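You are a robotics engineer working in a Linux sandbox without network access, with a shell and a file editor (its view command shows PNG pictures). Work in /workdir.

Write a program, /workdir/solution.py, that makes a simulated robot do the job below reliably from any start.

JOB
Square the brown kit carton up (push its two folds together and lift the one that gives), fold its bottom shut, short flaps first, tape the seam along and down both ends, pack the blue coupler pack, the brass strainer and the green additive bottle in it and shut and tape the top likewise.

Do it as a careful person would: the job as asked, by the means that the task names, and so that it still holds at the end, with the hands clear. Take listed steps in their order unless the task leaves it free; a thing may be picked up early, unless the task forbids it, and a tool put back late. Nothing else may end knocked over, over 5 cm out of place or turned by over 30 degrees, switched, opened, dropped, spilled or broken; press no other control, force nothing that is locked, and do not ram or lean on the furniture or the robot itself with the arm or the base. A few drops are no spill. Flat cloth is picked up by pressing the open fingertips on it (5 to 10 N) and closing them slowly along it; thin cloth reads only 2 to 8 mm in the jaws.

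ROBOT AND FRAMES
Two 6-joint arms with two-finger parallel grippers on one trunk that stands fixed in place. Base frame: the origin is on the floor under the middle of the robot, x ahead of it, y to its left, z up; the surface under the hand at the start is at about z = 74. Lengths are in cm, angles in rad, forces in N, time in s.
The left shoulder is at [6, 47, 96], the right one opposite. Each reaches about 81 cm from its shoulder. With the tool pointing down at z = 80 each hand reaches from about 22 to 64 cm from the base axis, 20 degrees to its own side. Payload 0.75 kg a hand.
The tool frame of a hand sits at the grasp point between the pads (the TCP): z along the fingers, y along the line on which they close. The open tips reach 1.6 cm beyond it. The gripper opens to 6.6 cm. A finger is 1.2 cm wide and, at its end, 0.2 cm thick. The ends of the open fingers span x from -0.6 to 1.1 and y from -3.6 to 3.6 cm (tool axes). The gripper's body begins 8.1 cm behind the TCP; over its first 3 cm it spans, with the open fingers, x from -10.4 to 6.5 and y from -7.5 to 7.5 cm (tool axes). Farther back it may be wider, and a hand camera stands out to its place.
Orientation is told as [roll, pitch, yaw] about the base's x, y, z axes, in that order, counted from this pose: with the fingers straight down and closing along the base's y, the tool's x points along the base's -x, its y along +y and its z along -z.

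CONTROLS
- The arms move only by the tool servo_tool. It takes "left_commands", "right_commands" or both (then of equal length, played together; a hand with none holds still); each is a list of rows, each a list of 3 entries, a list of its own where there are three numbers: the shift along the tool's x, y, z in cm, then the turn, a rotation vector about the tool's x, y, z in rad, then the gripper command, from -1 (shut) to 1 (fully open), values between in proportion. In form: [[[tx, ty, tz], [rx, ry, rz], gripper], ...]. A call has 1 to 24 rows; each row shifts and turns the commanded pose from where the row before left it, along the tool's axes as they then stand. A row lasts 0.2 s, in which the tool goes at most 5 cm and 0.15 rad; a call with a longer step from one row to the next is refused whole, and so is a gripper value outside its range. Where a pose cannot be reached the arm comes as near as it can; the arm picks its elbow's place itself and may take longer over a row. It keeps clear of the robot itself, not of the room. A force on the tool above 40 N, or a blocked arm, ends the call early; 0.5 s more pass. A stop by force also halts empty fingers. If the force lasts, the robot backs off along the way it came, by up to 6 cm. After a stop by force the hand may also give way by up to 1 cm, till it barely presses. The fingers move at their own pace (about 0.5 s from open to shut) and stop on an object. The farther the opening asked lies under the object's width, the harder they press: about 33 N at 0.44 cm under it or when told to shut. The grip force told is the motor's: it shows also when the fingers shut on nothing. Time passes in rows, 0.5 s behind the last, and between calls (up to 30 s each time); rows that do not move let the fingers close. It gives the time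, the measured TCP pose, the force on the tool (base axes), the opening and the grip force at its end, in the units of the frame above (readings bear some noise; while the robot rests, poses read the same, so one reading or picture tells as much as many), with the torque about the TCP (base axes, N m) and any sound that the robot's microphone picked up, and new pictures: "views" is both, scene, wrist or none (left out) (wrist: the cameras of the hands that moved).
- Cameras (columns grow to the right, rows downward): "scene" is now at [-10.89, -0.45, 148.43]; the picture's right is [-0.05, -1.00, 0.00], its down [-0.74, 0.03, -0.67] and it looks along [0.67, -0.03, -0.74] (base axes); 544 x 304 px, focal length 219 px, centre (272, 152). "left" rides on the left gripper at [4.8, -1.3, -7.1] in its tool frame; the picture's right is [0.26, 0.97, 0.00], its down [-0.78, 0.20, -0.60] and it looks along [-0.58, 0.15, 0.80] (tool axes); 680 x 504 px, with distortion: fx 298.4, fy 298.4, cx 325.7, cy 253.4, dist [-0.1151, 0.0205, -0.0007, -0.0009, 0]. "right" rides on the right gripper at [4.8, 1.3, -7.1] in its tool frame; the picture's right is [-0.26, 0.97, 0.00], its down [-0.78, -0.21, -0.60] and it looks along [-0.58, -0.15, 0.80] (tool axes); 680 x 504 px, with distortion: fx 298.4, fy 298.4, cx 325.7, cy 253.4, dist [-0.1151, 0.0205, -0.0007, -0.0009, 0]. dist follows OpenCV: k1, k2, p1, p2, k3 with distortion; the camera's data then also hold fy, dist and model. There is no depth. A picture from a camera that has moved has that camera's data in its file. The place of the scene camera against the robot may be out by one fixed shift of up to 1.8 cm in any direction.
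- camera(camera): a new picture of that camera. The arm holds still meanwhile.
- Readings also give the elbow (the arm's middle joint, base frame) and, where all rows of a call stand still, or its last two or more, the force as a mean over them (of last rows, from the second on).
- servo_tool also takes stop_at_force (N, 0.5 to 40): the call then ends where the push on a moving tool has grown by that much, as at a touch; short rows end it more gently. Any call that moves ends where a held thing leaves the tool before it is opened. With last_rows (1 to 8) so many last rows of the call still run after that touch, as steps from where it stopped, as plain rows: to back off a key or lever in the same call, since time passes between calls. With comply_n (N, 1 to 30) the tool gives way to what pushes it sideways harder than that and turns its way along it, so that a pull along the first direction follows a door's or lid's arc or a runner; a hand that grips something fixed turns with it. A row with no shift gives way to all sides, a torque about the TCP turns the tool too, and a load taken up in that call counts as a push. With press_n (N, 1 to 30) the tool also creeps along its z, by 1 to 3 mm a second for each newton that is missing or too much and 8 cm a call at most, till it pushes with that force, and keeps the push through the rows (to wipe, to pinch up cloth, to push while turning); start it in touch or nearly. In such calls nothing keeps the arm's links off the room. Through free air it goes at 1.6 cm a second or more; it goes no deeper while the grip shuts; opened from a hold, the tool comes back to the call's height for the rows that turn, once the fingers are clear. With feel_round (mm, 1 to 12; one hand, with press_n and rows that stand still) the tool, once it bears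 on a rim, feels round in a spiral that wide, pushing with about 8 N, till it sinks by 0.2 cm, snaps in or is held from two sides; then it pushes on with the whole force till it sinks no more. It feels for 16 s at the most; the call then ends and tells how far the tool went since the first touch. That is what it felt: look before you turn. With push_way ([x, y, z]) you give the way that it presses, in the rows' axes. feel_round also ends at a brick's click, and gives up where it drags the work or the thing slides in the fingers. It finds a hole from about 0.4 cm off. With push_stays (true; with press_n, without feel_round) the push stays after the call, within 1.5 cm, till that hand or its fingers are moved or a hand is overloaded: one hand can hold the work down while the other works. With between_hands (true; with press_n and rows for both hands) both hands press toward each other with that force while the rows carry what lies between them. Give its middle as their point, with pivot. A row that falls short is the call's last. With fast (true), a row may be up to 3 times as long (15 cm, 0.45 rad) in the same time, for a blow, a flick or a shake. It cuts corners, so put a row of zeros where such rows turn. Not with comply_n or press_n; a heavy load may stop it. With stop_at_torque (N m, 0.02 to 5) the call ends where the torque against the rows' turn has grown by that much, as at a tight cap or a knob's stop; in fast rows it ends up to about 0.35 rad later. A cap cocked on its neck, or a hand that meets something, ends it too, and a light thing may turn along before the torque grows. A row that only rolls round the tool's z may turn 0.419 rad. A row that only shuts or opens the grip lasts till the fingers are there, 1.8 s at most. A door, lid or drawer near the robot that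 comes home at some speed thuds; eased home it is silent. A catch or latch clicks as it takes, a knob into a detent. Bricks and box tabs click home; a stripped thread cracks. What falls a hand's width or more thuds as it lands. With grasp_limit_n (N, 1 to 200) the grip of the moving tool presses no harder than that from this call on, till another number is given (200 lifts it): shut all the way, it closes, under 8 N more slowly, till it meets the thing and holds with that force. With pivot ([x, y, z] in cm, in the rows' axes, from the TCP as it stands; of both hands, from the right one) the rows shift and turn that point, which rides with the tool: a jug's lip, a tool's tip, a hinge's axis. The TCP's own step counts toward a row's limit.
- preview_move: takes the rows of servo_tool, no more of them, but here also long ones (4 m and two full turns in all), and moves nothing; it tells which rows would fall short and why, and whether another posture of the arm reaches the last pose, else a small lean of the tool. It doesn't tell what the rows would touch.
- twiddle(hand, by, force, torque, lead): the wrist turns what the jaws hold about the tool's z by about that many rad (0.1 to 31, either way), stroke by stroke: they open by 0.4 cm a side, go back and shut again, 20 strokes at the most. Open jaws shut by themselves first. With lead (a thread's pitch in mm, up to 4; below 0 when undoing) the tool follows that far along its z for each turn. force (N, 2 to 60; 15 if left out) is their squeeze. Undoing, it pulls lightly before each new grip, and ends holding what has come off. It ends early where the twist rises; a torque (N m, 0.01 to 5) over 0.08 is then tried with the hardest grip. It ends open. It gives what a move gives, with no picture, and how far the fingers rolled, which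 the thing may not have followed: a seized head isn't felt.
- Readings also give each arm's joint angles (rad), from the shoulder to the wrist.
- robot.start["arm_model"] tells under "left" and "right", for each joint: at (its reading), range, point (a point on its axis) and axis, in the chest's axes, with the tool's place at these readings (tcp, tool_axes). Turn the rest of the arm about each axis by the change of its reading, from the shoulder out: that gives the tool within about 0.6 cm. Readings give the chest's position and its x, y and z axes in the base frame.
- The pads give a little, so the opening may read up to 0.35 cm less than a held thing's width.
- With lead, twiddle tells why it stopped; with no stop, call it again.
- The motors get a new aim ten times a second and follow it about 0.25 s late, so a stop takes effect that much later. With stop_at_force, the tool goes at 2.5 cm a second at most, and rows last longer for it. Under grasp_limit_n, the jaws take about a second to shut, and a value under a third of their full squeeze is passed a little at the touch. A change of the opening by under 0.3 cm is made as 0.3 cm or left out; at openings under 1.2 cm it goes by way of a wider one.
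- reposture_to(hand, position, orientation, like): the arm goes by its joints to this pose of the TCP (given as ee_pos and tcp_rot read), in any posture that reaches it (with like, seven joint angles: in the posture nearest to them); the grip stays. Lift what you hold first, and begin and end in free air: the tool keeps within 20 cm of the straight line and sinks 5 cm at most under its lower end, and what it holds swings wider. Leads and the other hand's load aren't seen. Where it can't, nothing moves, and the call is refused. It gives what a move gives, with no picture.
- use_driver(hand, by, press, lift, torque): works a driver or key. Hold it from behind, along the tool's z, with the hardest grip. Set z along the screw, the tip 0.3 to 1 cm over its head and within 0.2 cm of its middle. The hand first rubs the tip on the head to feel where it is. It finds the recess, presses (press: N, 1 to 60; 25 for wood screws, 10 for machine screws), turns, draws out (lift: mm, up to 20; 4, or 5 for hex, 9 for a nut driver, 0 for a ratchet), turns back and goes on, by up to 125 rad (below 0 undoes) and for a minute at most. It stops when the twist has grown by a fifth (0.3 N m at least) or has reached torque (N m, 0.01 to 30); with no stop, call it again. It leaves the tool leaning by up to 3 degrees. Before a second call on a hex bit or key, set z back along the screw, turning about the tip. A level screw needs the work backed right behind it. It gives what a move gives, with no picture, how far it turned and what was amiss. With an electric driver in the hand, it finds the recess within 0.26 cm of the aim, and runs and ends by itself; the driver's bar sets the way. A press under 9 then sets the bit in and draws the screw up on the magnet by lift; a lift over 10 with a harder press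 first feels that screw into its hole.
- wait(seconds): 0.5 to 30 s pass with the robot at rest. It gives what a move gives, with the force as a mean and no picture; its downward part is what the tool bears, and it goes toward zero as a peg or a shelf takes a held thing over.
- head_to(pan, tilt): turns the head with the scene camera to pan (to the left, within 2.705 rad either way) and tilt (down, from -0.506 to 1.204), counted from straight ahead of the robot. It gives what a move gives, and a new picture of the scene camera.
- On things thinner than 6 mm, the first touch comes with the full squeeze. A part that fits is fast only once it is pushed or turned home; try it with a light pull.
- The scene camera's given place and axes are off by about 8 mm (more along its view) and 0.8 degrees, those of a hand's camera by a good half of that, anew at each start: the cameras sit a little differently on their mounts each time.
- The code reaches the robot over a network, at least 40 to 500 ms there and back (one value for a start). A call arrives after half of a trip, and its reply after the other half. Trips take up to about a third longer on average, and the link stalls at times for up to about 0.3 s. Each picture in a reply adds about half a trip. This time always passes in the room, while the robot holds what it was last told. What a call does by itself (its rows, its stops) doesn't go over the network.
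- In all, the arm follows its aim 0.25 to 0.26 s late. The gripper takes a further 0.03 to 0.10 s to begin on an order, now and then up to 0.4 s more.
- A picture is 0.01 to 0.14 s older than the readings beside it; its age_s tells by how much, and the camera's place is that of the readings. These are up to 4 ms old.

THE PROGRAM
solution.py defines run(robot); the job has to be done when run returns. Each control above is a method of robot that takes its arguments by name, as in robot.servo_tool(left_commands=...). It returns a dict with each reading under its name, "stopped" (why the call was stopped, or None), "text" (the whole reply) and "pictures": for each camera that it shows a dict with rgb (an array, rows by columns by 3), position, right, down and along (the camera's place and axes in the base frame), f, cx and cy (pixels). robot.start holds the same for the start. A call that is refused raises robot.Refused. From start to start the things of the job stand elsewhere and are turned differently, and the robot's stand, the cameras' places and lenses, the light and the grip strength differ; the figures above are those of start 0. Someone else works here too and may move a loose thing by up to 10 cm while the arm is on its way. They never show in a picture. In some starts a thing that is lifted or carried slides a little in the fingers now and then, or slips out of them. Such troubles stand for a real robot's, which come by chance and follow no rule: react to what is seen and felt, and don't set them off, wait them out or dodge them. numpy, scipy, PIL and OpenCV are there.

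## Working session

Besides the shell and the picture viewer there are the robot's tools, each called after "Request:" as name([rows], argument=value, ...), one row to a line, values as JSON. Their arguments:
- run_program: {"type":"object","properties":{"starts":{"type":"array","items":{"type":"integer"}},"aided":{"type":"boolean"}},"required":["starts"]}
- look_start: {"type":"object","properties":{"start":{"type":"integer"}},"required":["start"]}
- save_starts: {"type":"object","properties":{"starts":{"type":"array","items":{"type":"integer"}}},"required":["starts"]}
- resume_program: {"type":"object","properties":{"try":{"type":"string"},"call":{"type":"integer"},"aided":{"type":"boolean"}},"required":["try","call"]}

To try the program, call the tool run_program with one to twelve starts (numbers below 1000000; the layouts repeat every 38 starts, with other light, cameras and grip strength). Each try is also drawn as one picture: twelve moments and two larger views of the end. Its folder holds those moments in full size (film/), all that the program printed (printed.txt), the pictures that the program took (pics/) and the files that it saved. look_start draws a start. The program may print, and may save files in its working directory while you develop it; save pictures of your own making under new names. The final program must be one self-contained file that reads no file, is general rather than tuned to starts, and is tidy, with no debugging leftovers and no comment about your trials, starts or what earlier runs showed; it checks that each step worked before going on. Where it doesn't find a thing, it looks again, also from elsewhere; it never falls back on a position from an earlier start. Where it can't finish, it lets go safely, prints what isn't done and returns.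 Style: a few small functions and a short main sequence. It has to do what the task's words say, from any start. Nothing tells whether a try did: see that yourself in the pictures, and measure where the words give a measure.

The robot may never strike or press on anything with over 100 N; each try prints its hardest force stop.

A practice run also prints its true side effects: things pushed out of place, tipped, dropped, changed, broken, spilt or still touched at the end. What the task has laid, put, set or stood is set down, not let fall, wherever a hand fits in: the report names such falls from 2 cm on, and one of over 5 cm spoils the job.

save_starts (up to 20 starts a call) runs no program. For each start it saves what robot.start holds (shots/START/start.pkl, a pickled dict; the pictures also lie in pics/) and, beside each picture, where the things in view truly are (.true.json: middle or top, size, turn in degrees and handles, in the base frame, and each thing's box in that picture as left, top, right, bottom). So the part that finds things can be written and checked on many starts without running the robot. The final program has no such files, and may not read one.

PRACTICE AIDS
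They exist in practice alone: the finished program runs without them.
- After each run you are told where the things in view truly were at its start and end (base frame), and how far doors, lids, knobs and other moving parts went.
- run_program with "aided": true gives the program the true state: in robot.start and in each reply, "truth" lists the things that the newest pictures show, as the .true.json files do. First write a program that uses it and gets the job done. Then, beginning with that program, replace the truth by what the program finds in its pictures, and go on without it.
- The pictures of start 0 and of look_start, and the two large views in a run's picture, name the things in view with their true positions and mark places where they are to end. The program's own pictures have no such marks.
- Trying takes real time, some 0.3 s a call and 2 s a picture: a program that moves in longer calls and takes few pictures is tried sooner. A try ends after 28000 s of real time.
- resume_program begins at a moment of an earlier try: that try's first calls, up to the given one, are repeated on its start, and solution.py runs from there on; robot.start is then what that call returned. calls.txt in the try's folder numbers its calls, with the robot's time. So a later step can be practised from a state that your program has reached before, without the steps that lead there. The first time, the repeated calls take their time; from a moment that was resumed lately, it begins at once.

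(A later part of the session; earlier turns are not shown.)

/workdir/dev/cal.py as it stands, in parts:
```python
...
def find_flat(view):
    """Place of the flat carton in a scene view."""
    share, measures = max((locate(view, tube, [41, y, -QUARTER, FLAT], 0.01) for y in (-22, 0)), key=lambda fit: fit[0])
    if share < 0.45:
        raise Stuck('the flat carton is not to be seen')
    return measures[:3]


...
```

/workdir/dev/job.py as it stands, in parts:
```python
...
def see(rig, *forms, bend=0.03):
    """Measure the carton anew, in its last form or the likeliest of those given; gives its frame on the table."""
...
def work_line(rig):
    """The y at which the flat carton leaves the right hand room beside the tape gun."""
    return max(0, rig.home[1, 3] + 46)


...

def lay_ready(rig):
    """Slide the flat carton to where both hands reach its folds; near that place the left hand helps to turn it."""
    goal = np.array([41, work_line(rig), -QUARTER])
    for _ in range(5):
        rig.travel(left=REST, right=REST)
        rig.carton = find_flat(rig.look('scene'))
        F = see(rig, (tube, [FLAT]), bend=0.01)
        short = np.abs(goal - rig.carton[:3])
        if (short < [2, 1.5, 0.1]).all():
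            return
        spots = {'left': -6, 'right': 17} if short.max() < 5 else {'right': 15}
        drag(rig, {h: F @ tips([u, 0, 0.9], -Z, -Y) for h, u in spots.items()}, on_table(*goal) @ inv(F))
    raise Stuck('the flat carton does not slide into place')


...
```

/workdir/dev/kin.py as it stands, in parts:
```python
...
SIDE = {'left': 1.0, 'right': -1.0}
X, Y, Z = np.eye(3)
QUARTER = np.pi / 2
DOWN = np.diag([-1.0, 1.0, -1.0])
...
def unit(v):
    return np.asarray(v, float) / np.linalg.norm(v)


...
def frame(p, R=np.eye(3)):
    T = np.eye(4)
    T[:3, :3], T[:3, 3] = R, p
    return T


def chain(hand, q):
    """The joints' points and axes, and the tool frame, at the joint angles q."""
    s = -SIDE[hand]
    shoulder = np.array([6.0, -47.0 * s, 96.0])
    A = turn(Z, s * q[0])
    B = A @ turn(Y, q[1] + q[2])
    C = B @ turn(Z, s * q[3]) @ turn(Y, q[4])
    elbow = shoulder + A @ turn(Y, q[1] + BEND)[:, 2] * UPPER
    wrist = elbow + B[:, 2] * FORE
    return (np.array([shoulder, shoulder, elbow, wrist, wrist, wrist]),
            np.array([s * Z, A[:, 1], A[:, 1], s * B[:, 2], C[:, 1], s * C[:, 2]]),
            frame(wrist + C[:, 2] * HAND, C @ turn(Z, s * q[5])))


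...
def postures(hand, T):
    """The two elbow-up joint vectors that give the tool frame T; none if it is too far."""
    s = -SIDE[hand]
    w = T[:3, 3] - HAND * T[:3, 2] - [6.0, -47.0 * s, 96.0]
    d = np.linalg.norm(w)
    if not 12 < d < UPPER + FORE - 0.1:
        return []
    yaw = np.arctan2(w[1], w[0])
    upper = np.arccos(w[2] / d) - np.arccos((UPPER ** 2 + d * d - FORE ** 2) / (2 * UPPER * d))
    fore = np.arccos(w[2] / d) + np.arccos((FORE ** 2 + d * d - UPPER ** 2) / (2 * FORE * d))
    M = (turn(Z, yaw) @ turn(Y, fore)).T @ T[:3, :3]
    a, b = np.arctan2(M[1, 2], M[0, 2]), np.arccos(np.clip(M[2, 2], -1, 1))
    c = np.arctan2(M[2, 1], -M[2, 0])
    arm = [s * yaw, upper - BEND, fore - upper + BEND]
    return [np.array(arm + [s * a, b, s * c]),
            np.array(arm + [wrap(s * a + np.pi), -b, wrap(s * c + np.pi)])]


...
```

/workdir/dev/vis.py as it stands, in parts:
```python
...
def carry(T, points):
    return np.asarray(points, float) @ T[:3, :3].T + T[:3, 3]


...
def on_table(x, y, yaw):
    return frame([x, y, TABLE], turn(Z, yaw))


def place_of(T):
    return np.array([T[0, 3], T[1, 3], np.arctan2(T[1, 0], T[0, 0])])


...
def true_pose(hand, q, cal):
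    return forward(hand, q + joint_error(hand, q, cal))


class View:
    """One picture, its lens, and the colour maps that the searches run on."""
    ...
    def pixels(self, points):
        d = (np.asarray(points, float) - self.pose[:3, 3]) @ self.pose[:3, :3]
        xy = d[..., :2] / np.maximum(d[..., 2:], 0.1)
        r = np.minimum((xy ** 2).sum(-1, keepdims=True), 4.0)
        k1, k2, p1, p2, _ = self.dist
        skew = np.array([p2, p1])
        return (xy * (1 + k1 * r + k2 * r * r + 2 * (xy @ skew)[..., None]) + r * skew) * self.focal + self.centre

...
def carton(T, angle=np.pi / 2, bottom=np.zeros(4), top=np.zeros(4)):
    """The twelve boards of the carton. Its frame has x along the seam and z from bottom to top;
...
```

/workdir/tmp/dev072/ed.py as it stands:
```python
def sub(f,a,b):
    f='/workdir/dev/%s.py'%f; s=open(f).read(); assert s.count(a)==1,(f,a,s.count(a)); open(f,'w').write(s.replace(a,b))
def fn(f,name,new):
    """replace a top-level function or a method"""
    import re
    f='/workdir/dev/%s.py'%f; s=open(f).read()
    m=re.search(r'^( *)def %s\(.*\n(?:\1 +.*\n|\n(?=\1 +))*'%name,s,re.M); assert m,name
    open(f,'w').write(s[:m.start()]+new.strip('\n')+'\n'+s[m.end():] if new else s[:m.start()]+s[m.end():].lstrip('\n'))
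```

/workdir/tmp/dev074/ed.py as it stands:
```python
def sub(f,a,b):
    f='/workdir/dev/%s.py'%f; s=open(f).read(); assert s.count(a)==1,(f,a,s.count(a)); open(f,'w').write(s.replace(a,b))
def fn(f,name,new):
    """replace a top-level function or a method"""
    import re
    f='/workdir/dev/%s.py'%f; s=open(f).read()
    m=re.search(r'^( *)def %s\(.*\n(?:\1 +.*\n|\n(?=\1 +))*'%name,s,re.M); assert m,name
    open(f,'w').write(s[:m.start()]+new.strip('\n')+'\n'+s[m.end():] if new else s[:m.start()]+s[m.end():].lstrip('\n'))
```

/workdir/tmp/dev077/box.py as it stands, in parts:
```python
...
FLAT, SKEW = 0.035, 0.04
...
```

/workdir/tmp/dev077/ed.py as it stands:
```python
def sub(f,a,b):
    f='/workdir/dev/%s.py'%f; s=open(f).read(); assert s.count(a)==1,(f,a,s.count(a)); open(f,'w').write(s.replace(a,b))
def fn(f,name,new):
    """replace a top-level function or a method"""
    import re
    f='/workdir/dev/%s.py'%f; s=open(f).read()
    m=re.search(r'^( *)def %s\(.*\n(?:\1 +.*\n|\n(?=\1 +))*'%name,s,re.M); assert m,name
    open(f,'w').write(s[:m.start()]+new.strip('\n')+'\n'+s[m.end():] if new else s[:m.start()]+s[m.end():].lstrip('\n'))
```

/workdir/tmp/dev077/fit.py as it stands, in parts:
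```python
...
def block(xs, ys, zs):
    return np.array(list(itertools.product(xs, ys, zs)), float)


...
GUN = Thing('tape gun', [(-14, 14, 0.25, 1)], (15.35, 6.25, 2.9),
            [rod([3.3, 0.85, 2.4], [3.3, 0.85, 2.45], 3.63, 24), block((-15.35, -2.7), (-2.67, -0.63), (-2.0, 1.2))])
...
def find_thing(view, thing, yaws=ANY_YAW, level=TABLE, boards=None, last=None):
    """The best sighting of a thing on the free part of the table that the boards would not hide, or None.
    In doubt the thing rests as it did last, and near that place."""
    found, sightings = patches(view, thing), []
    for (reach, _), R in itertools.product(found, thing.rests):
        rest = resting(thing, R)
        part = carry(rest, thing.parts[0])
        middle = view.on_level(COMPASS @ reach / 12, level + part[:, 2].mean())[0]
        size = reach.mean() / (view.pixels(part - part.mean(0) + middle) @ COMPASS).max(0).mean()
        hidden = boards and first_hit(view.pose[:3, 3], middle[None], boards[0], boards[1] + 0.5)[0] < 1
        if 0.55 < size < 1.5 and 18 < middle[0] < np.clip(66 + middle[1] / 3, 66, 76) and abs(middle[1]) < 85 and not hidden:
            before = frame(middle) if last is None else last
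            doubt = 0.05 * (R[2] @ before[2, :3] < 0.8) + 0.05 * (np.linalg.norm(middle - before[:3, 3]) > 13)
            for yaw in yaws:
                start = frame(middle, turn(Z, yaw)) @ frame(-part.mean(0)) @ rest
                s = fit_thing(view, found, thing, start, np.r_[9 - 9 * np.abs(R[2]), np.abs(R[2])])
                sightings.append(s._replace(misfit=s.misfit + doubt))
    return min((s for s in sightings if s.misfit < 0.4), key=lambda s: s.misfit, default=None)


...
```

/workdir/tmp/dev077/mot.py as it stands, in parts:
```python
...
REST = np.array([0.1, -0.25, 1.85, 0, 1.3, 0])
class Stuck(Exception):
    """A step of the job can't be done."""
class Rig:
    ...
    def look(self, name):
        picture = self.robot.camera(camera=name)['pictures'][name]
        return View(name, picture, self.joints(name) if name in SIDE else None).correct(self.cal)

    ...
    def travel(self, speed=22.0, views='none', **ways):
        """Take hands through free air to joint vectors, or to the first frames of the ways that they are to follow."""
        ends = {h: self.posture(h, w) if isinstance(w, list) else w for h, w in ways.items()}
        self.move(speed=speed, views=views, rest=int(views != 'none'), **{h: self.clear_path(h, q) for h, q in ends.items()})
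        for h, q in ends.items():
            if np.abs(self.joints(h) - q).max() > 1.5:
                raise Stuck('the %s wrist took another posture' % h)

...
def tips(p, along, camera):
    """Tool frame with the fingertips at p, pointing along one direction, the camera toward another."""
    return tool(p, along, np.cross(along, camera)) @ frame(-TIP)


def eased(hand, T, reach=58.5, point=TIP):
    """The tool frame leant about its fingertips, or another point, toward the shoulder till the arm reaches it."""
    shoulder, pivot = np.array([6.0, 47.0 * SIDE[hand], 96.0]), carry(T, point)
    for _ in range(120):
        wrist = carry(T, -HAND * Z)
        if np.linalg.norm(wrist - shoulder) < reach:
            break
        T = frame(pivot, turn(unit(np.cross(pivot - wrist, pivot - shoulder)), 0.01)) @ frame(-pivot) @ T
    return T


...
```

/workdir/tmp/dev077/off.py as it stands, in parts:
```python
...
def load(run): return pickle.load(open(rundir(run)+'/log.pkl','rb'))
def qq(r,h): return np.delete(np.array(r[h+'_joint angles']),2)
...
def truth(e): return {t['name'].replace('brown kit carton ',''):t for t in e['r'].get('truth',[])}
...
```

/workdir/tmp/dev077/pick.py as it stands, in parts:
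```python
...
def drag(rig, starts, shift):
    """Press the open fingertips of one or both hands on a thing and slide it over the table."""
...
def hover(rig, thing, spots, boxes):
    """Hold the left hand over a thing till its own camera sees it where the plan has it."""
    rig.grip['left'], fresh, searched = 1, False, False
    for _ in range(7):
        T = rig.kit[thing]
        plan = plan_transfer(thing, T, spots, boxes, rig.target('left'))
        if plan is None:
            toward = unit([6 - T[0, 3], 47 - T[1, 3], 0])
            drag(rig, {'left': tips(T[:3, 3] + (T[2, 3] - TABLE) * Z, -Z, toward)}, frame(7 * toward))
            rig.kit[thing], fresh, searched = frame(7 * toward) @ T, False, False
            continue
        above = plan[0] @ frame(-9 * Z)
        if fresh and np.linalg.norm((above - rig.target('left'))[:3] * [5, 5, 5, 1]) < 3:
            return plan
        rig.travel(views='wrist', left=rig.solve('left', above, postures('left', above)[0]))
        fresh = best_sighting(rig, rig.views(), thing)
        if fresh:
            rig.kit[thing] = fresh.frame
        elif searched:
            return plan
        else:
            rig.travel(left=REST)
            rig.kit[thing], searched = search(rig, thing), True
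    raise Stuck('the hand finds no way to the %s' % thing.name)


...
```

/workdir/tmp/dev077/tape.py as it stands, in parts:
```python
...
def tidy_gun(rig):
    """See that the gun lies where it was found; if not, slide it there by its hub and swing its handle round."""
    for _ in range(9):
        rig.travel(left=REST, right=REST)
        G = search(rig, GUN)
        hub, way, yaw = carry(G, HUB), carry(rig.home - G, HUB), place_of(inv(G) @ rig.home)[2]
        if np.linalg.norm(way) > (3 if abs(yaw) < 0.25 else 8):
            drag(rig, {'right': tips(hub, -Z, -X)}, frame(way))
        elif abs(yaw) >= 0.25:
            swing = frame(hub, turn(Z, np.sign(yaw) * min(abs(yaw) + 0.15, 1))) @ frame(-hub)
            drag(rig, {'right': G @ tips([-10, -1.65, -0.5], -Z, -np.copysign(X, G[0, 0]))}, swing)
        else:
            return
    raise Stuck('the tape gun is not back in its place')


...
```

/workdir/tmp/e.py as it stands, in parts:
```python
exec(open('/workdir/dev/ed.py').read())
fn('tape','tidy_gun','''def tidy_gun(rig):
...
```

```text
truly, at the end (base frame, cm): brown kit carton middle [34.7, -12.5, 79.7], turned 152.0 degrees; blue coupler pack middle [41.4, -8.6, 76.4], turned -120.0 degrees; brown kit carton inside top [38.3, -5.7, 74.8], turned 152.0 degrees; brass strainer middle [33.7, -7.2, 75.8], turned -34.0 degrees; green additive bottle middle [38.0, -2.6, 78.3], turned 64.0 degrees; red tape gun middle [46.2, -54.2, 76.9], turned 3.0 degrees; brown kit carton front top flap middle [36.5, -9.1, 85.3], turned to 90.4 degrees (shut 90.0, open 0.0); brown kit carton left top flap middle [44.5, -9.1, 84.5], turned to 96.3 degrees (shut 90.0, open 0.0); brown kit carton left wall middle [47.9, -10.8, 79.7], turned to 87.4 degrees (shut 90.0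, open 0.0)
truly, parts that move: brown kit carton back wall turns from 90 (shut) to 0 (open) degrees: 178 at the start, 45 to 178 on the way, 92.6 at the end; brown kit carton back bottom flap turns from 90 (shut) to 0 (open) degrees: 0 at the start, 0 to 90.7 on the way, 90 at the end; brown kit carton back top flap turns from 90 (shut) to 0 (open) degrees: 0 at the start, -97 to 90.4 on the way, 90.4 at the end; brown kit carton left wall turns from 90 (shut) to 0 (open) degrees: 2 at the start, 2 to 135 on the way, 87.4 at the end; brown kit carton front bottom flap turns from 90 (shut) to 0 (open) degrees: 0 at the start, 0 to 90.8 on the way, 90 at the end; brown kit carton left bottom flap turns from 90 (shut) to 0 (open) degrees: 0 at the start, 0 to 164.5 on the way, 89.7 at the end; brown kit carton front top flap turns from 90 (shut) to 0 (open) degrees: 0 at the start, -99.5 to 90.5 on the way, 90.4 at the end; brown kit carton left top flap turns from 90 (shut) to 0 (open) degrees: 0 at the start, 0 to 160.8 on the way, 96.3 at the end
Trouble: an arm was stopped on its way.
The carton is packed and taped.

start 215: the program ran to its end; ended at 883 s after 413 calls; force stops 0; side effects: none; picture: runs/078_start215/film.png
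truly, at the start (base frame, cm): brown kit carton middle [36.5, -5.2, 74.2], turned -101.0 degrees; blue coupler pack middle [46.4, 22.4, 75.7], turned -160.0 degrees; brown kit carton inside top [31.6, -4.3, 81.8], turned -101.0 degrees; brass strainer middle [38.9, 12.9, 75.2], turned -139.0 degrees; green additive bottle middle [29.2, 19.5, 77.9], turned -165.0 degrees; brown kit carton back bottom flap middle [24.5, -18.2, 75.1], turned to 0.0 degrees (shut 90.0, open 0.0); brown kit carton front bottom flap middle [27.3, -3.5, 74.2], turned to 0.0 degrees (shut 90.0, open 0.0); brown kit carton left bottom flap middle [28.3, -0.1, 74.8], turned to 0.0 degrees (shut 90.0, open 0.0); brown kit carton back wall middle [33.7, -20.0, 75.1], turned to 178.0 degrees (shut 90.0, open 0.0); brown kit carton left wall middle [37.2, -1.8, 74.8], turned to 2.0 degrees (shut 90.0, open 0.0); brown kit carton back top flap middle [42.9, -21.7, 75.1], turned to 0.0 degrees (shut 90.0, open 0.0); brown kit carton left top flap middle [46.0, -3.5, 74.8], turned to 0.0 degrees (shut 90.0, open 0.0); brown kit carton front top flap middle [45.7, -7.0, 74.2], turned to 0.0 degrees (shut 90.0, open 0.0)
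truly, at the end (base frame, cm): brown kit carton middle [34.8, -13.0, 79.7], turned 153.0 degrees; blue coupler pack middle [41.5, -8.8, 76.4], turned -117.0 degrees; brown kit carton inside top [38.3, -6.1, 74.8], turned 153.0 degrees; brass strainer middle [33.5, -7.1, 75.8], turned 147.0 degrees; green additive bottle middle [37.9, -2.7, 78.3], turned -119.0 degrees; red tape gun middle [41.5, -44.1, 76.9], turned 6.0 degrees; brown kit carton front top flap middle [36.6, -9.6, 85.3], turned to 90.4 degrees (shut 90.0, open 0.0); brown kit carton left top flap middle [44.5, -9.5, 84.5], turned to 96.2 degrees (shut 90.0, open 0.0); brown kit carton left wall middle [48.0, -11.1, 79.7], turned to 87.5 degrees (shut 90.0, open 0.0)
truly, parts that move: brown kit carton back bottom flap turns from 90 (shut) to 0 (open) degrees: 0 at the start, 0 to 90.7 on the way, 90 at the end; brown kit carton front bottom flap turns from 90 (shut) to 0 (open) degrees: 0 at the start, 0 to 90.7 on the way, 90 at the end; brown kit carton left bottom flap turns from 90 (shut) to 0 (open) degrees: 0 at the start, 0 to 168.5 on the way, 89.7 at the end; brown kit carton back wall turns from 90 (shut) to 0 (open) degrees: 178 at the start, 45 to 178 on the way, 92.5 at the end; brown kit carton left wall turns from 90 (shut) to 0 (open) degrees: 2 at the start, 2 to 135 on the way, 87.5 at the end; brown kit carton back top flap turns from 90 (shut) to 0 (open) degrees: 0 at the start, -99.1 to 90.4 on the way, 90.4 at the end; brown kit carton left top flap turns from 90 (shut) to 0 (open) degrees: 0 at the start, 0 to 169 on the way, 96.2 at the end; brown kit carton front top flap turns from 90 (shut) to 0 (open) degrees: 0 at the start, -104.8 to 90.5 on the way, 90.4 at the end
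Trouble: the blue coupler pack has been moved.
The carton is packed and taped.
```

```bash
cd /workdir; ls runs/078_start206 runs/078_start206/pics | head -90 | tr '\n' ' '; sed -n 20,50p runs/078_start206/calls.txt | cut -c1-150
```

```text
runs/078_start206: calls.txt film film.png pics printed.txt solution.py  runs/078_start206/pics: 000_left.json 000_left.png 000_right.json 000_right.png 000_scene.json 000_scene.png 004_scene.json 004_scene.png 005_left.json 005_left.png 005_right.json 005_right.png 007_left.json 007_left.png 007_right.json 007_right.png 009_left.json 009_left.png 009_right.json 009_right.png 011_left.json 011_left.png 011_right.json 011_right.png 012_left.json 012_left.png 012_right.json 012_right.png 014_scene.json 014_scene.png 017_scene.json 017_scene.png 018_scene.json 018_scene.png 019_left.json 019_left.png 020_left.json 020_left.png 043_scene.json 043_scene.png 044_left.json 044_left.png 047_left.json 047_left.png 048_left.json 048_left.png 068_scene.json 068_scene.png 069_left.json 069_left.png 070_left.json 070_left.png 090_scene.json 090_scene.png 092_scene.json 092_scene.png 093_scene.json 093_scene.png 102_scene.json 102_scene.png 103_scene.json 103_scene.png 112_scene.json 112_scene.png 113_scene.json 113_scene.png 122_scene.json 122_scene.png 123_scene.json 123_scene.png 132_scene.json 132_scene.png 133_scene.json 133_scene.png 148_scene.json 148_scene.png 150_scene.json 150_scene.png 151_scene.json 151_scene.png 160_scene.json 20 58.3 s servo_tool
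21 61.6 s servo_tool
22 62.9 s servo_tool
23 64.2 s servo_tool
24 65.5 s servo_tool
25 66.8 s servo_tool
26 68.1 s servo_tool
27 69.3 s servo_tool
28 71.2 s servo_tool
29 73.1 s servo_tool
30 74.8 s servo_tool
31 79.1 s servo_tool
32 79.5 s camera
33 83.1 s servo_tool
34 89.3 s servo_tool
35 91.2 s servo_tool
36 93.3 s servo_tool
37 94.9 s servo_tool
38 97.0 s servo_tool
39 100.0 s servo_tool
40 102.6 s servo_tool
41 103.9 s servo_tool
42 105.2 s servo_tool
43 106.5 s servo_tool
44 107.7 s servo_tool
45 109.0 s servo_tool
46 110.3 s servo_tool
47 112.2 s servo_tool
48 114.9 s servo_tool
49 116.6 s servo_tool
50 121.7 s servo_tool
```

View /workdir/runs/078_start206/film.png

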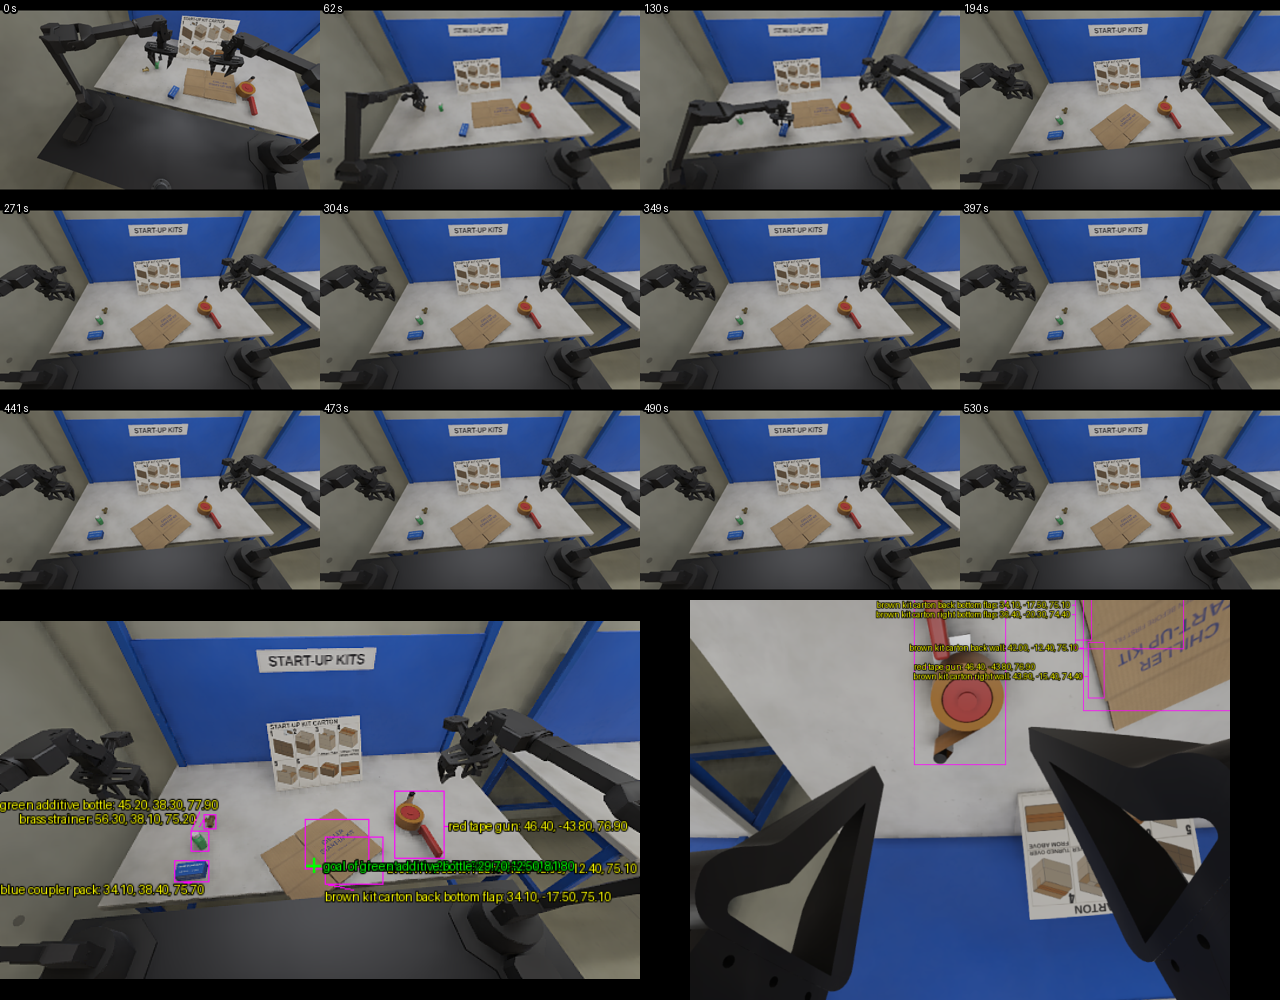

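```bash
cd /workdir; python3 - <<'E'
exec(open('dev/ed.py').read())
fn('job','lay_ready','''
def lay_ready(rig):
    """Slide the flat carton to where both hands reach its folds; as soon as it can, the left hand helps to turn it."""
    goal = np.array([41, work_line(rig), -QUARTER])
    for _ in range(5):
        rig.travel(left=REST, right=REST)
        rig.carton = find_flat(rig.look('scene'))
        F = see(rig, (tube, [FLAT]), bend=0.01)
        if (np.abs(goal - rig.carton[:3]) < [2, 1.5, 0.1]).all():
            return
        spots = {'left': -6, 'right': 17} if np.linalg.norm(carry(F, -6 * X) - SHOULDER['left']) < 65 else {'right': 8.5}
        drag(rig, {h: F @ tips([u, 0, 0.9], -Z, -Y) for h, u in spots.items()}, on_table(*goal) @ inv(F))
    raise Stuck('the flat carton does not slide into place')
''')
sub('kin',"X, Y, Z = np.eye(3)\n","SHOULDER = {hand: np.array([6.0, 47.0 * side, 96.0]) for hand, side in SIDE.items()}\nX, Y, Z = np.eye(3)\n")
sub('kin',"""    s = -SIDE[hand]
    shoulder = np.array([6.0, -47.0 * s, 96.0])
""","""    s, shoulder = -SIDE[hand], SHOULDER[hand]
""")
sub('kin',"- [6.0, -47.0 * s, 96.0]","- SHOULDER[hand]")
sub('mot',"np.array([6.0, 47.0 * SIDE[hand], 96.0]), carry","SHOULDER[hand], carry")
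sub('pick',"unit([6 - T[0, 3], 47 - T[1, 3], 0])","unit((SHOULDER['left'] - T[:3, 3]) * [1, 1, 0])")
E
ls runs/078_start203/pics | grep png | tail -32 | tr '\n' ' '; ls runs/078_start203/film; cat dev/off.py; cat dev/gun.py
```

```text
383_scene.png 384_left.png 384_right.png 384_scene.png 392_scene.png 394_scene.png 395_left.png 395_right.png 395_scene.png 396_left.png 396_right.png 396_scene.png 397_left.png 397_right.png 397_scene.png 398_left.png 398_right.png 398_scene.png 406_scene.png 408_scene.png 409_left.png 409_right.png 409_scene.png 410_left.png 410_right.png 410_scene.png 411_left.png 411_right.png 411_scene.png 412_left.png 412_right.png 412_scene.png 00_0s.png
01_82s.png
02_196s.png
03_339s.png
04_436s.png
05_550s.png
06_672s.png
07_734s.png
08_744s.png
09_762s.png
10_783s.png
11_801s.png
# offline helpers
import os; os.environ["OPENBLAS_NUM_THREADS"]="1"
import pickle,json,sys,time,glob
for _f in open('/workdir/dev/BASE').read().split(): exec(open(f'/workdir/dev/{_f}.py').read())
np.set_printoptions(suppress=True,linewidth=200,precision=2)
def rundir(run):
    n,_,s=str(run).partition('.'); return sorted(glob.glob(f'/workdir/runs/{int(n):03d}_start{s or "*"}'))[0]
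def load(run): return pickle.load(open(rundir(run)+'/log.pkl','rb'))
def qq(r,h): return np.delete(np.array(r[h+'_joint angles']),2)
def allviews(L,only=None):
    out=[]; last=None
    cal=[e['rig']['cal'] for e in L if e.get('rig')][-1]
    for i,e in enumerate(L):
        r=e['r']
        if 'left_joint angles' in r: last=r
        if only is not None and e.get('n',i) not in only: continue
        for n,p in r.get('pictures',{}).items():
            v=View(n,p,qq(last,n) if n in SIDE else None).correct(cal); v.i=i; v.n=e.get('n',i); v.truth={t['name'].replace('brown kit carton ',''):t for t in r.get('truth',[])}; v.reply=last; v.rig=e.get('rig'); out.append(v)
    return out
def dots(im,P,col,r=1):
    for p in P:
        if np.isfinite(p).all() and abs(p).max()<3000: cv2.circle(im,(int(round(p[0]*16)),int(round(p[1]*16))),r*16,col,-1,cv2.LINE_AA,4)
def wire(im,v,frames,halves,col=(0,255,255)):
    for T,h in zip(frames,halves):
        for a,s,t in itertools.product(range(3),(-1,1),(-1,1)):
            p=np.roll([0,s,t],a)*h+np.linspace(-h[a],h[a],8)[:,None]*np.eye(3)[a]
            w=carry(T,p)
            if ((w-v.pose[:3,3])@v.pose[:3,2]>2).all(): cv2.polylines(im,[(v.pixels(w)*16).astype(np.int32)],False,col,1,cv2.LINE_AA,4)
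def sheet(ims,cols,sc=1,out='/workdir/tmp/a.png'):
    H=max(i.shape[0] for i in ims);W=max(i.shape[1] for i in ims)
    ims=[np.pad(i,((0,H-i.shape[0]),(0,W-i.shape[1]),(0,0))) for i in ims]
    while len(ims)%cols: ims.append(ims[0]*0)
    cv2.imwrite(out,cv2.resize(np.vstack([np.hstack(ims[i:i+cols]) for i in range(0,len(ims),cols)]),None,fx=sc,fy=sc,interpolation=cv2.INTER_AREA))
def bgr(v): return v.rgb[:,:,::-1].copy()
grav=own_weight
def rows_of(L,n,h):
    """true tool frames and joints commanded in call n"""
    i=[k for k,e in enumerate(L) if e.get('n')==n][0]; e=L[i]; A=e['rig']['aim'][h]; q=e['rig']['goal'][h]; out=[]
    for r in e['kw'].get(h+'_commands',[])[::-1]:
        p=inverse(h,A,q); q=q if p is None else p; out.append((true_pose(h,q,e['rig']['cal'][h]),q)); A=A@inv(nudge(np.r_[r[0],r[1]]))
    return out[::-1]
def at(L,n): return [e for e in L if e.get('n')==n][0]
def truth(e): return {t['name'].replace('brown kit carton ',''):t for t in e['r'].get('truth',[])}
def crop(v,p,w,size=420):
    u=v.pixels(p); im=cv2.resize(cv2.getRectSubPix(bgr(v),(w,w),tuple(u)),(size,size),interpolation=cv2.INTER_CUBIC); cv2.putText(im,'%s%s'%(v.n,v.name[0]),(3,18),0,.6,(0,255,255),2); return im
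def gun_truth(g,G0):
    """true gun frame from its truth entry, starting from a guess"""
    from scipy.optimize import least_squares
    c=np.array(g['centre'],float); h=np.array(g['handles'][0])-c
    def res(w):
        R=turn(w,1)@G0[:3,:3]; lev=np.hypot(*R[:2,0])
        return np.r_[R@[-9.35,-1.65,0]-h,10*lev*wrap(np.arctan2(R[1,0],R[0,0])-np.radians(g['yaw'])),10*(np.arccos(np.clip(R[2,2],-1,1))-np.radians(g['tilt'])),.05*w]
    r=least_squares(res,np.zeros(3)+1e-3); return frame(c+[.5,0,0],turn(r.x,1)@G0[:3,:3])
# usage: gun.py run a b : true roller in carton frame, true tilt; slip in hand (shift at grasp, rot deg about G xyz)
exec(open('/workdir/dev/off.py').read())
L=load(sys.argv[1])
for e in L[1:]:
    r=e['r']
    if not int(sys.argv[2])<=e['n']<=int(sys.argv[3]) or 'right_joint angles' not in r: continue
    g=truth(e).get('red tape gun')
    if not g: continue
    U=on_table(*e['rig']['carton'][:3]); c=e['rig']['cal']; H=e['rig']['held']; H=handle() if H is None else H; T=true_pose('right',qq(r,'right'),c['right'])
    G=gun_truth(g,T@inv(H)); B=inv(U)@T@inv(H); A=inv(U)@G; D=handle()@inv(T)@G; p=handle()[:3,3]
    f=lambda v:' '.join('%.1f'%x for x in v); tl=lambda A:np.degrees(np.arctan2(A[0,0],-A[2,0]))
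    print(e['n'],'true',f(carry(A,[14.15,-5.05,0])),'%.0f'%tl(A),'|bel',f(carry(B,ROLLER)),'%.0f'%tl(B),'|F',*(U[:3,:3].T@r['right_wrist_force']).round().astype(int),'w',r['right_grip_width'],'|slip',f(carry(D,p)-p),np.degrees(rotvec(D[:3,:3])).round().astype(int),r.get('heard','')[:9])
```

View /workdir/runs/078_start203/film.png

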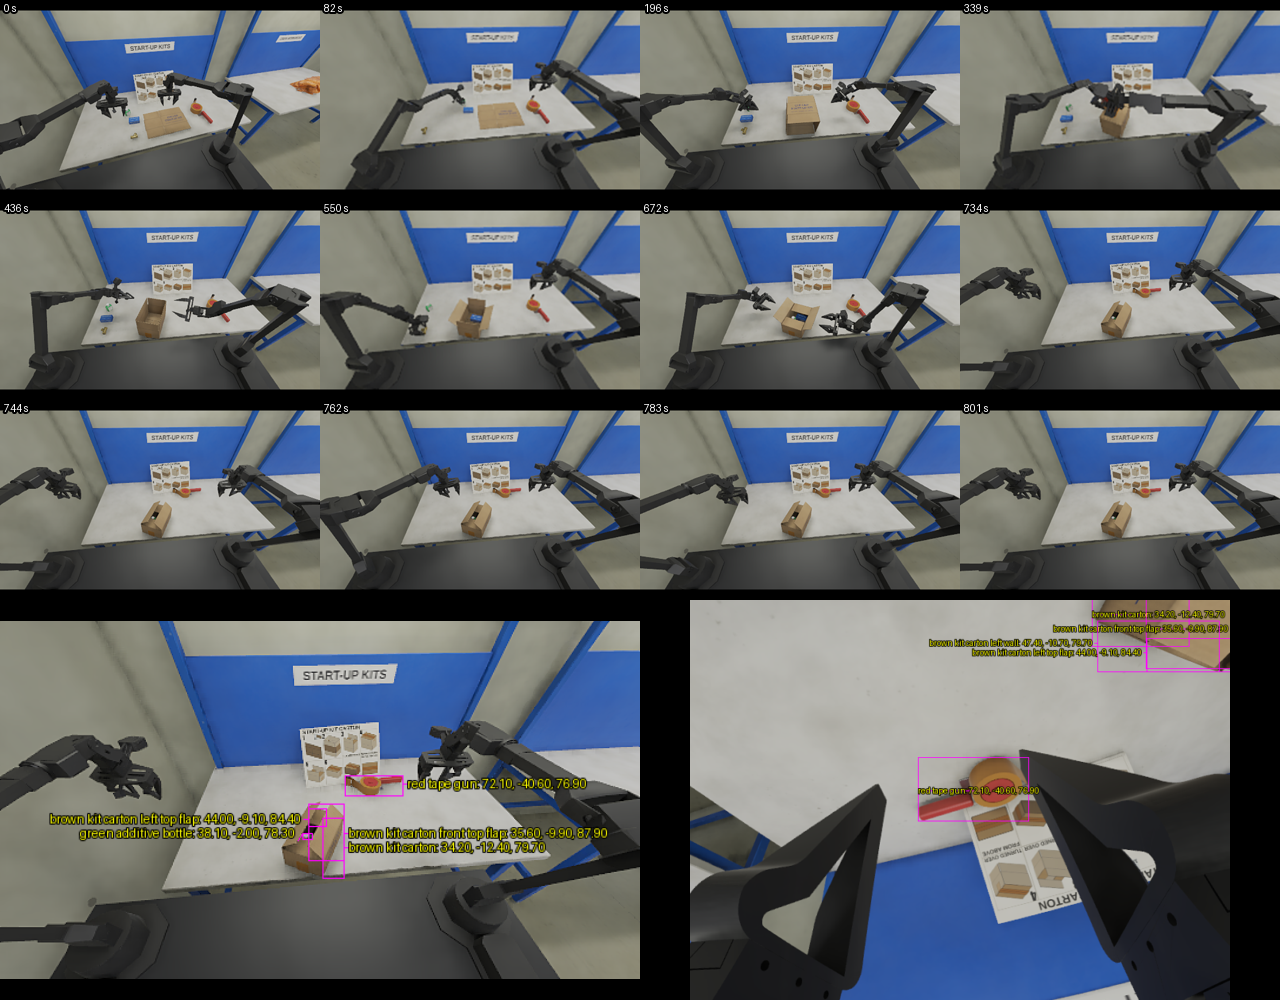

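```bash
cd /workdir; cat > tmp/drops.py <<'E'
exec(open('/workdir/dev/off.py').read())
for d in sorted(sum((glob.glob(g) for g in sys.argv[1:]),[])):
    if not os.path.exists(d+'/log.pkl'): continue
    L=pickle.load(open(d+'/log.pkl','rb'))
    for i,e in enumerate(L[1:],1):
        s=e['r'].get('stopped')
        if not s or 'left the' not in s or not e.get('rig'): continue
        st=e['rig']; r=e['r']
        if st.get('held') is None:
            if st['grip']['left']==-1 and st['grip']['right']!=-1: print(d[5:],e['n'],'thing',s[:22])
            continue
        G=true_pose('right',qq(r,'right'),st['cal']['right'])@inv(st['held'])
        g=[truth(x)['red tape gun'] for x in L[i+2:i+25] if 'red tape gun' in truth(x)][:1]
        pw=[x['r']['right_grip_width'] for x in L[i-3:i] if 'right_grip_width' in x['r']]
        print(d[5:],e['n'],s[:7],'/',len(e['kw'].get('right_commands',[])),'at',G[:3,3].round(0),'grav',(-G[2,:3]).round(1),'w',pw,r['right_grasp_force'],'->',g and (g[0]['centre'],g[0]['yaw'],g[0]['tilt']))
E
python3 tmp/drops.py 'runs/05[89]*' 'runs/06*' 'runs/07*'
```

```text
058_start3 365 stopped / 18 at [ 48. -55.  86.] grav [-0.1 -0.  -1. ] w [2.26, 2.26, 2.2] 19.8 -> ([51.1, -54.2, 76.9], 28.0, 0)
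065_start103 262 stopped / 8 at [ 43. -60.  80.] grav [ 0.1  0.  -1. ] w [2.18, 2.18, 2.18] 23.6 -> ([43.6, -60.4, 76.9], 13.0, 0)
067_start103 54 thing stopped in row 10 (lef
068_start44 49 thing stopped in row 8 (left
068_start44 487 stopped / 24 at [ 50. -48.  94.] grav [-0.3  0.4 -0.9] w [2.18, 2.18] 25.9 -> ([54.9, -54.1, 76.9], 52.0, 0)
069_start63 278 thing stopped in row 9 (left
070_start54 32 thing stopped in row 6 (left
073_start62 247 thing stopped in row 7 (left
073_start62 396 stopped / 8 at [ 47. -54.  81.] grav [ 0.1 -0.  -1. ] w [2.29, 2.18, 2.18] 21.2 -> ([47.9, -56.4, 76.9], 9.0, 0)
074_start70 152 stopped / 7 at [ 47. -53.  84.] grav [-0.2 -0.  -1. ] w [6.59, 3.4, 2.19] 20.8 -> ([46.5, -53.9, 76.9], 6.0, 0)
074_start70 394 stopped / 12 at [ 55. -17. 104.] grav [1.  0.  0.1] w [2.19, 2.19] 20.4 -> ([65.9, -30.8, 76.9], 84.0, 0)
074_start72 248 thing stopped in row 14 (lef
077_start83 359 stopped / 24 at [ 51. -46.  96.] grav [ 0.5  0.7 -0.5] w [2.2, 2.2] 20.6 -> ([62.1, -48.8, 76.9], 100.0, 0)
077_start83 459 stopped / 18 at [ 39. -60.  93.] grav [-0.1  0.3 -0.9] w [2.2, 2.2, 2.2] 20.3 -> ([41.8, -63.2, 76.9], -23.0, 0)
077_start85 448 stopped / 7 at [ 41. -55.  86.] grav [-0.2 -0.  -1. ] w [6.57, 3.35, 2.18] 19.8 -> ([40.5, -56.6, 76.9], 4.0, 0)
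```

```bash
cd /workdir; python3 - <<'E'
exec(open('dev/ed.py').read())
sub('fit',"""        if 0.55 < size < 1.5 and 18 < middle[0] < np.clip(66 + middle[1] / 3, 66, 76) and abs(middle[1]) < 85 and not hidden:
""","""        far = 80 if thing is GUN else np.clip(66 + middle[1] / 3, 66, 76)
        if 0.55 < size < 1.5 and 18 < middle[0] < far and abs(middle[1]) < 85 and not hidden:
""")
sub('tape',"tips(hub, -Z, -X)","tips(hub, 0.47 * X - Z, -X)")
E
cat > tmp/fp.py <<'E'
exec(open('/workdir/dev/off.py').read())
from PIL import Image
def pic(f):
    p=json.load(open(f[:-4]+'.json')); p['rgb']=np.array(Image.open(f).convert('RGB')); return p
v=View('scene',pic('runs/078_start203/pics/408_scene.png'),None); s=find_thing(v,GUN); print(s and (s.misfit,place_of(s.frame)))
res=[]
for d in sorted(glob.glob('runs/07[78]*')):
    fs=sorted(glob.glob(d+'/pics/*_scene.png'))
    for f in fs[3:30:13]:
        v=View('scene',pic(f),None); s=find_thing(v,GUN)
        if s:
            px=v.pixels(carry(s.frame,block((-17,17),(-8,8),(-3,3))))
            cv2.fillConvexPoly(v.vivid,cv2.convexHull(px.astype(np.int32)),0)
        t=find_thing(v,GUN)
        res.append((s and round(float(s.misfit),2),s and int(s.frame[0,3]),t and (round(float(t.misfit),2),t.frame[:2,3].round())))
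print(res)
E
python3 tmp/fp.py
```

```text
(np.float64(0.33262480749164103), array([ 75.14, -39.3 ,   1.65]))
[(0.23, 46, None), (0.24, 46, None), (0.21, 47, None), (0.16, 42, None), (0.19, 42, None), (0.17, 43, None), (0.17, 46, None), (None, None, None), (0.19, 46, None), (0.25, 44, None), (0.24, 44, None), (0.28, 45, None), (0.27, 48, None), (0.26, 47, None), (0.28, 47, None), (0.12, 47, None), (0.12, 47, None), (0.18, 47, None), (0.21, 47, None), (0.21, 47, None), (0.2, 48, None), (0.15, 37, None), (0.16, 37, None), (0.19, 39, None), (0.15, 41, None), (0.15, 41, None), (0.14, 41, None), (0.14, 41, None), (0.13, 41, None), (0.12, 40, None), (0.13, 42, None), (0.25, 42, None), (0.15, 43, None), (0.16, 48, None), (0.16, 48, None), (0.12, 50, None), (0.2, 45, None), (0.2, 45, None), (0.19, 46, None), (0.21, 49, None), (0.21, 49, None), (0.22, 50, None), (0.21, 48, None), (0.2, 48, None), (0.24, 49, None), (0.12, 48, None), (0.13, 48, None), (0.13, 48, None), (0.24, 48, None), (0.24, 48, None), (0.25, 48, None), (0.17, 43, None), (0.16, 43, None), (0.17, 44, None), (0.2, 44, None), (0.21, 44, None), (0.28, 46, None), (0.12, 42, None), (0.12, 42, None), (0.12, 42, None), (0.21, 43, None), (0.24, 43, None), (0.23, 43, None), (0.2, 48, None), (0.21, 48, None), (0.19, 49, None), (0.2, 46, None), (0.2, 46, None), (0.19, 46, None), (0.15, 42, None), (0.15, 42, None), (0.13, 42, None)]
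```

```bash
cd /workdir; cat mk dev/main.py dev/dbg.py; cat runs/078_start203/pics/005_left.json | tr -d ' \n' | cut -c1-700; echo; sed -n '340,372p' runs/078_start203/calls.txt | tr '\n' ';'
```

```text
#!/usr/bin/env python3
import sys,glob,pickle,base64,py_compile,os
os.chdir('/workdir'); a=sys.argv[1:]; res='RESUME=None\n'
if a and a[0]=='-r':
    _n,_,_s=a[1].partition('.'); d=sorted(glob.glob('runs/%03d_start%s'%(int(_n),_s or '*')))[0]; n=int(a[2]); a=a[3:]
    e=[e for e in pickle.load(open(d+'/log.pkl','rb')) if e.get('n')==n][0]
    res='RESUME=%r\n'%base64.b64encode(pickle.dumps((n,e['rig']))); print('resume',d,n)
base=open('dev/BASE').read().split()
open('solution.py','w').write(''.join(open(f'dev/{f}.py').read() for f in base+a)+res+'LAST=%s\nHALT=%s\nFIX=%r\n'%(os.environ.get('LAST',12),os.environ.get('HALT',0),os.environ.get('FIX',''))+open('dev/dbg.py').read())
py_compile.compile('solution.py',doraise=True)
if sys.argv[1:2]==['-r'] and not os.environ.get('NODRY'): sys.stdout.flush(); os.system('python3 dev/dry.py %s %s | tail -25'%tuple(sys.argv[2:4]))

def main(rig,spy):
    G=globals()
    def tap(name,say):
        f=G[name]
        def g(*a,**k):
            r=f(*a,**k); spy.notes.append((spy.n,name,say(r,*a))); return r
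        G[name]=g
    spy.notes=spy.log[0]['notes']=[]
    tap('locate',lambda r,v,shape,*a:'%s %.2f %s %s'%(shape.__name__,r[0],r[1][:2],np.degrees(r[1][2:]).round()))
    tap('measure_grip',lambda r,*a:str(carry(handle()@inv(rig.held),ROLLER)-ROLLER))
    tap('band',lambda r,*a:str(r) if np.isnan(r).any() else str(np.abs(r).max()))
    tap('unpacked',lambda r,*a:str([place_of(inv(on_table(*rig.carton[:3]))@T).round(1).tolist() for t,T in rig.kit.items() if t not in r]))
    lg=let_go
    def let(rig):
        import traceback,sys; print('  at',spy.n,[f.name+':%d'%f.lineno for f in traceback.extract_tb(sys.exc_info()[2])][1:-1])
        if os.environ.get('DRYRUN') or HALT or rig.step==0: raise SystemExit
        lg(rig)
    G['let_go']=let
    for k in range(getattr(rig,'step',0),min(LAST+1,len(STEPS))):
        rig.step=k
        if k: spy.mark(); print('[%d@%d]'%(k,spy.n),end=' ')
        if not persist(rig,*STEPS[k][1:]): print('GAVE UP'); break
    else: rig.step=LAST+1; spy.mark(); print('[end@%d]'%spy.n)
    print('band',*[n[2] for n in spy.notes if n[1]=='band'])
import os
import pickle
np.set_printoptions(suppress=True,linewidth=200,precision=2)
class Spy:
    def __init__(s,robot):
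        s.r=robot; s.start=robot.start; s.Refused=robot.Refused; s.log=[dict(name='start',r=robot.start)]; s.truth={}; s.rig=None; s.n=0
        s.note(robot.start)
    def note(s,r):
        for t in r.get('truth',[]): s.truth[t['name'].replace('brown kit carton ','')]=dict(t,n=s.n)
    def __getattr__(s,name):
        def f(**kw):
            r=getattr(s.r,name)(**kw); s.n+=1; s.note(r)
            import copy
            st=None if s.rig is None else copy.deepcopy({k:({t.name:T for t,T in v.items()} if k=='kit' else getattr(v,'__name__',v)) for k,v in vars(s.rig).items() if k not in('robot','reply')})
            s.log.append(dict(name=name,kw=kw,r=r,rig=st,n=s.n))
            if r.get('stopped') and 'held thing' not in r['stopped']: print('  STOP',s.n,r['stopped'][11:].split(';')[0])
            for k,v in r.items():
                if not any(w in k for w in ['ee_pos','tcp_rot','force','torque','grip_width','joint','elbow','chest','head','truth','pictures','text','stopped','heard','taken','stops so far']) and k!='t': print('  MSG',s.n,k,v)
            return r
        return f
    def box(s,dx=(.5,0,0)):
        t=max((s.truth[k] for k in('left wall','back wall') if k in s.truth),key=lambda t:t['n']+.5*('back' in t['name']))
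        back='back' in t['name']; a=np.radians(180-t['now'] if back else t['now']); z=-unit(t['axis']); d=np.subtract(t['pivot'],t['centre']); d=unit(d-z*(d@z))
        sl=7.5*np.array([np.cos(a),-np.sin(a),0]); piv=sl+(11 if back else -11)*X; dl=unit(piv-carton(np.eye(4),a)[0][3 if back else 0][:3,3])
        R=np.column_stack([d,np.cross(z,d),z])@np.column_stack([dl,np.cross(Z,dl),Z]).T
        return frame(t['pivot']-R@piv+dx,R)
    def mark(s): s.rig.reply=s.wait(seconds=.5)
    def save(s): pickle.dump(s.log,open('log.pkl','wb'))
    def state(s,tag=''):
        o=[]
        for k,t in s.truth.items():
            if t['n']!=s.n: continue
            if 'now' in t and (abs(t['now'])<1 or k=='back wall'): continue
            if 'now' in t: o.append(''.join(w[:2] if i==0 else w[0] for i,w in enumerate(k.split()[:2]))+'=%d'%t['now'])
            elif k=='brown kit carton' or (k=='red tape gun' and t['tilt']+abs(t['yaw']-5)>0): o.append('%s%s y%d t%d'%(k[-3:],t['centre'],t['yaw'],t['tilt']))
        r=s.rig.reply
        print(s.n,tag,' '.join(sorted(o)),*['|%s %s e%s F%s w%.2f'%(h[0],s.rig.pose(h)[:3,3].round(1),(s.rig.pose(h)-s.rig.target(h))[:3,3].round(1),np.round(r[h+'_wrist_force']),r[h+'_grip_width']) for h in SIDE])
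def run(robot):
    spy=Spy(robot); rig=Rig(spy); spy.rig=rig
    if RESUME:
        import base64; spy.n,st=pickle.loads(base64.b64decode(RESUME)); vars(rig).update(st); spy.note(robot.start); rig.kit={t:rig.kit[t.name] for t in KIT if t.name in rig.kit}
        exec(FIX)
        if isinstance(getattr(rig,'shape',0),str): rig.shape=globals()[rig.shape]
    try: main(rig,spy)
    except SystemExit: pass
    except Exception:
        import traceback; print('FAILED at',spy.n,*[l.strip()[-70:] for l in traceback.format_exc().splitlines()[3:] if 'File' in l or l[0]!=' '],sep='\n  ')
    finally: spy.save()
{"position":[25.06,12.82,112.83],"right":[0.6541,0.7039,-0.2769],"down":[0.4197,-0.0332,0.9071],"along":[0.6293,-0.7096,-0.3171],"f":298.4,"cx":325.7,"cy":253.4,"fy":298.4,"dist":[-0.1151,0.0205,-0.0007,-0.0009,0],"model":"radial","age_s":0.032}

340 725.0 s servo_tool;341 726.7 s servo_tool;342 730.3 s servo_tool;343 730.4 s camera;344 733.6 s servo_tool;345 733.8 s camera;346 735.7 s servo_tool;347 738.1 s servo_tool;348 740.8 s servo_tool;349 744.0 s servo_tool;350 745.3 s reposture_to;351 746.3 s reposture_to;352 747.8 s servo_tool;353 749.5 s servo_tool;354 751.0 s servo_tool;355 752.7 s servo_tool;356 753.9 s servo_tool;357 754.1 s camera;358 757.3 s servo_tool;359 757.5 s camera;360 759.4 s servo_tool;361 761.7 s servo_tool;362 764.5 s servo_tool;363 767.7 s servo_tool;364 769.0 s reposture_to;365 770.0 s reposture_to;366 771.5 s servo_tool;367 773.2 s servo_tool;368 774.8 s servo_tool;369 776.5 s servo_tool;370 777.6 s servo_tool;371 777.8 s camera;372 781.0 s servo_tool;
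```

Request:
save_starts(starts=[203])

```text
shots/203: start.pkl, pics/000_scene.true.json, pics/000_right.true.json, pics/000_left.true.json
```

```bash
cd /workdir; grep -n reposture runs/078_start203/calls.txt | cut -d: -f2 | tr '\n' ';'; sed -n '326,343p' runs/078_start203/calls.txt | tr '\n' ';'; ls runs/078_start203/pics | grep png | head -16 | tr '\n' ' '
```

```text
1 0.9 s reposture_to;2 1.8 s reposture_to;125 242.6 s reposture_to;126 243.6 s reposture_to;303 655.8 s reposture_to;304 656.7 s reposture_to;334 717.0 s reposture_to;335 718.0 s reposture_to;336 719.0 s reposture_to;337 719.9 s reposture_to;350 745.3 s reposture_to;351 746.3 s reposture_to;364 769.0 s reposture_to;365 770.0 s reposture_to;378 792.7 s reposture_to;379 793.8 s reposture_to;326 702.5 s servo_tool;327 703.7 s servo_tool;328 705.4 s servo_tool;329 707.1 s servo_tool;330 709.2 s servo_tool;331 710.3 s servo_tool;332 710.5 s camera;333 716.0 s servo_tool;334 717.0 s reposture_to;335 718.0 s reposture_to;336 719.0 s reposture_to;337 719.9 s reposture_to;338 721.4 s servo_tool;339 723.1 s servo_tool;340 725.0 s servo_tool;341 726.7 s servo_tool;342 730.3 s servo_tool;343 730.4 s camera;000_left.png 000_right.png 000_scene.png 004_scene.png 005_left.png 005_right.png 007_left.png 007_right.png 008_left.png 008_right.png 010_left.png 010_right.png 011_left.png 011_right.png 013_scene.png 016_scene.png 
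```

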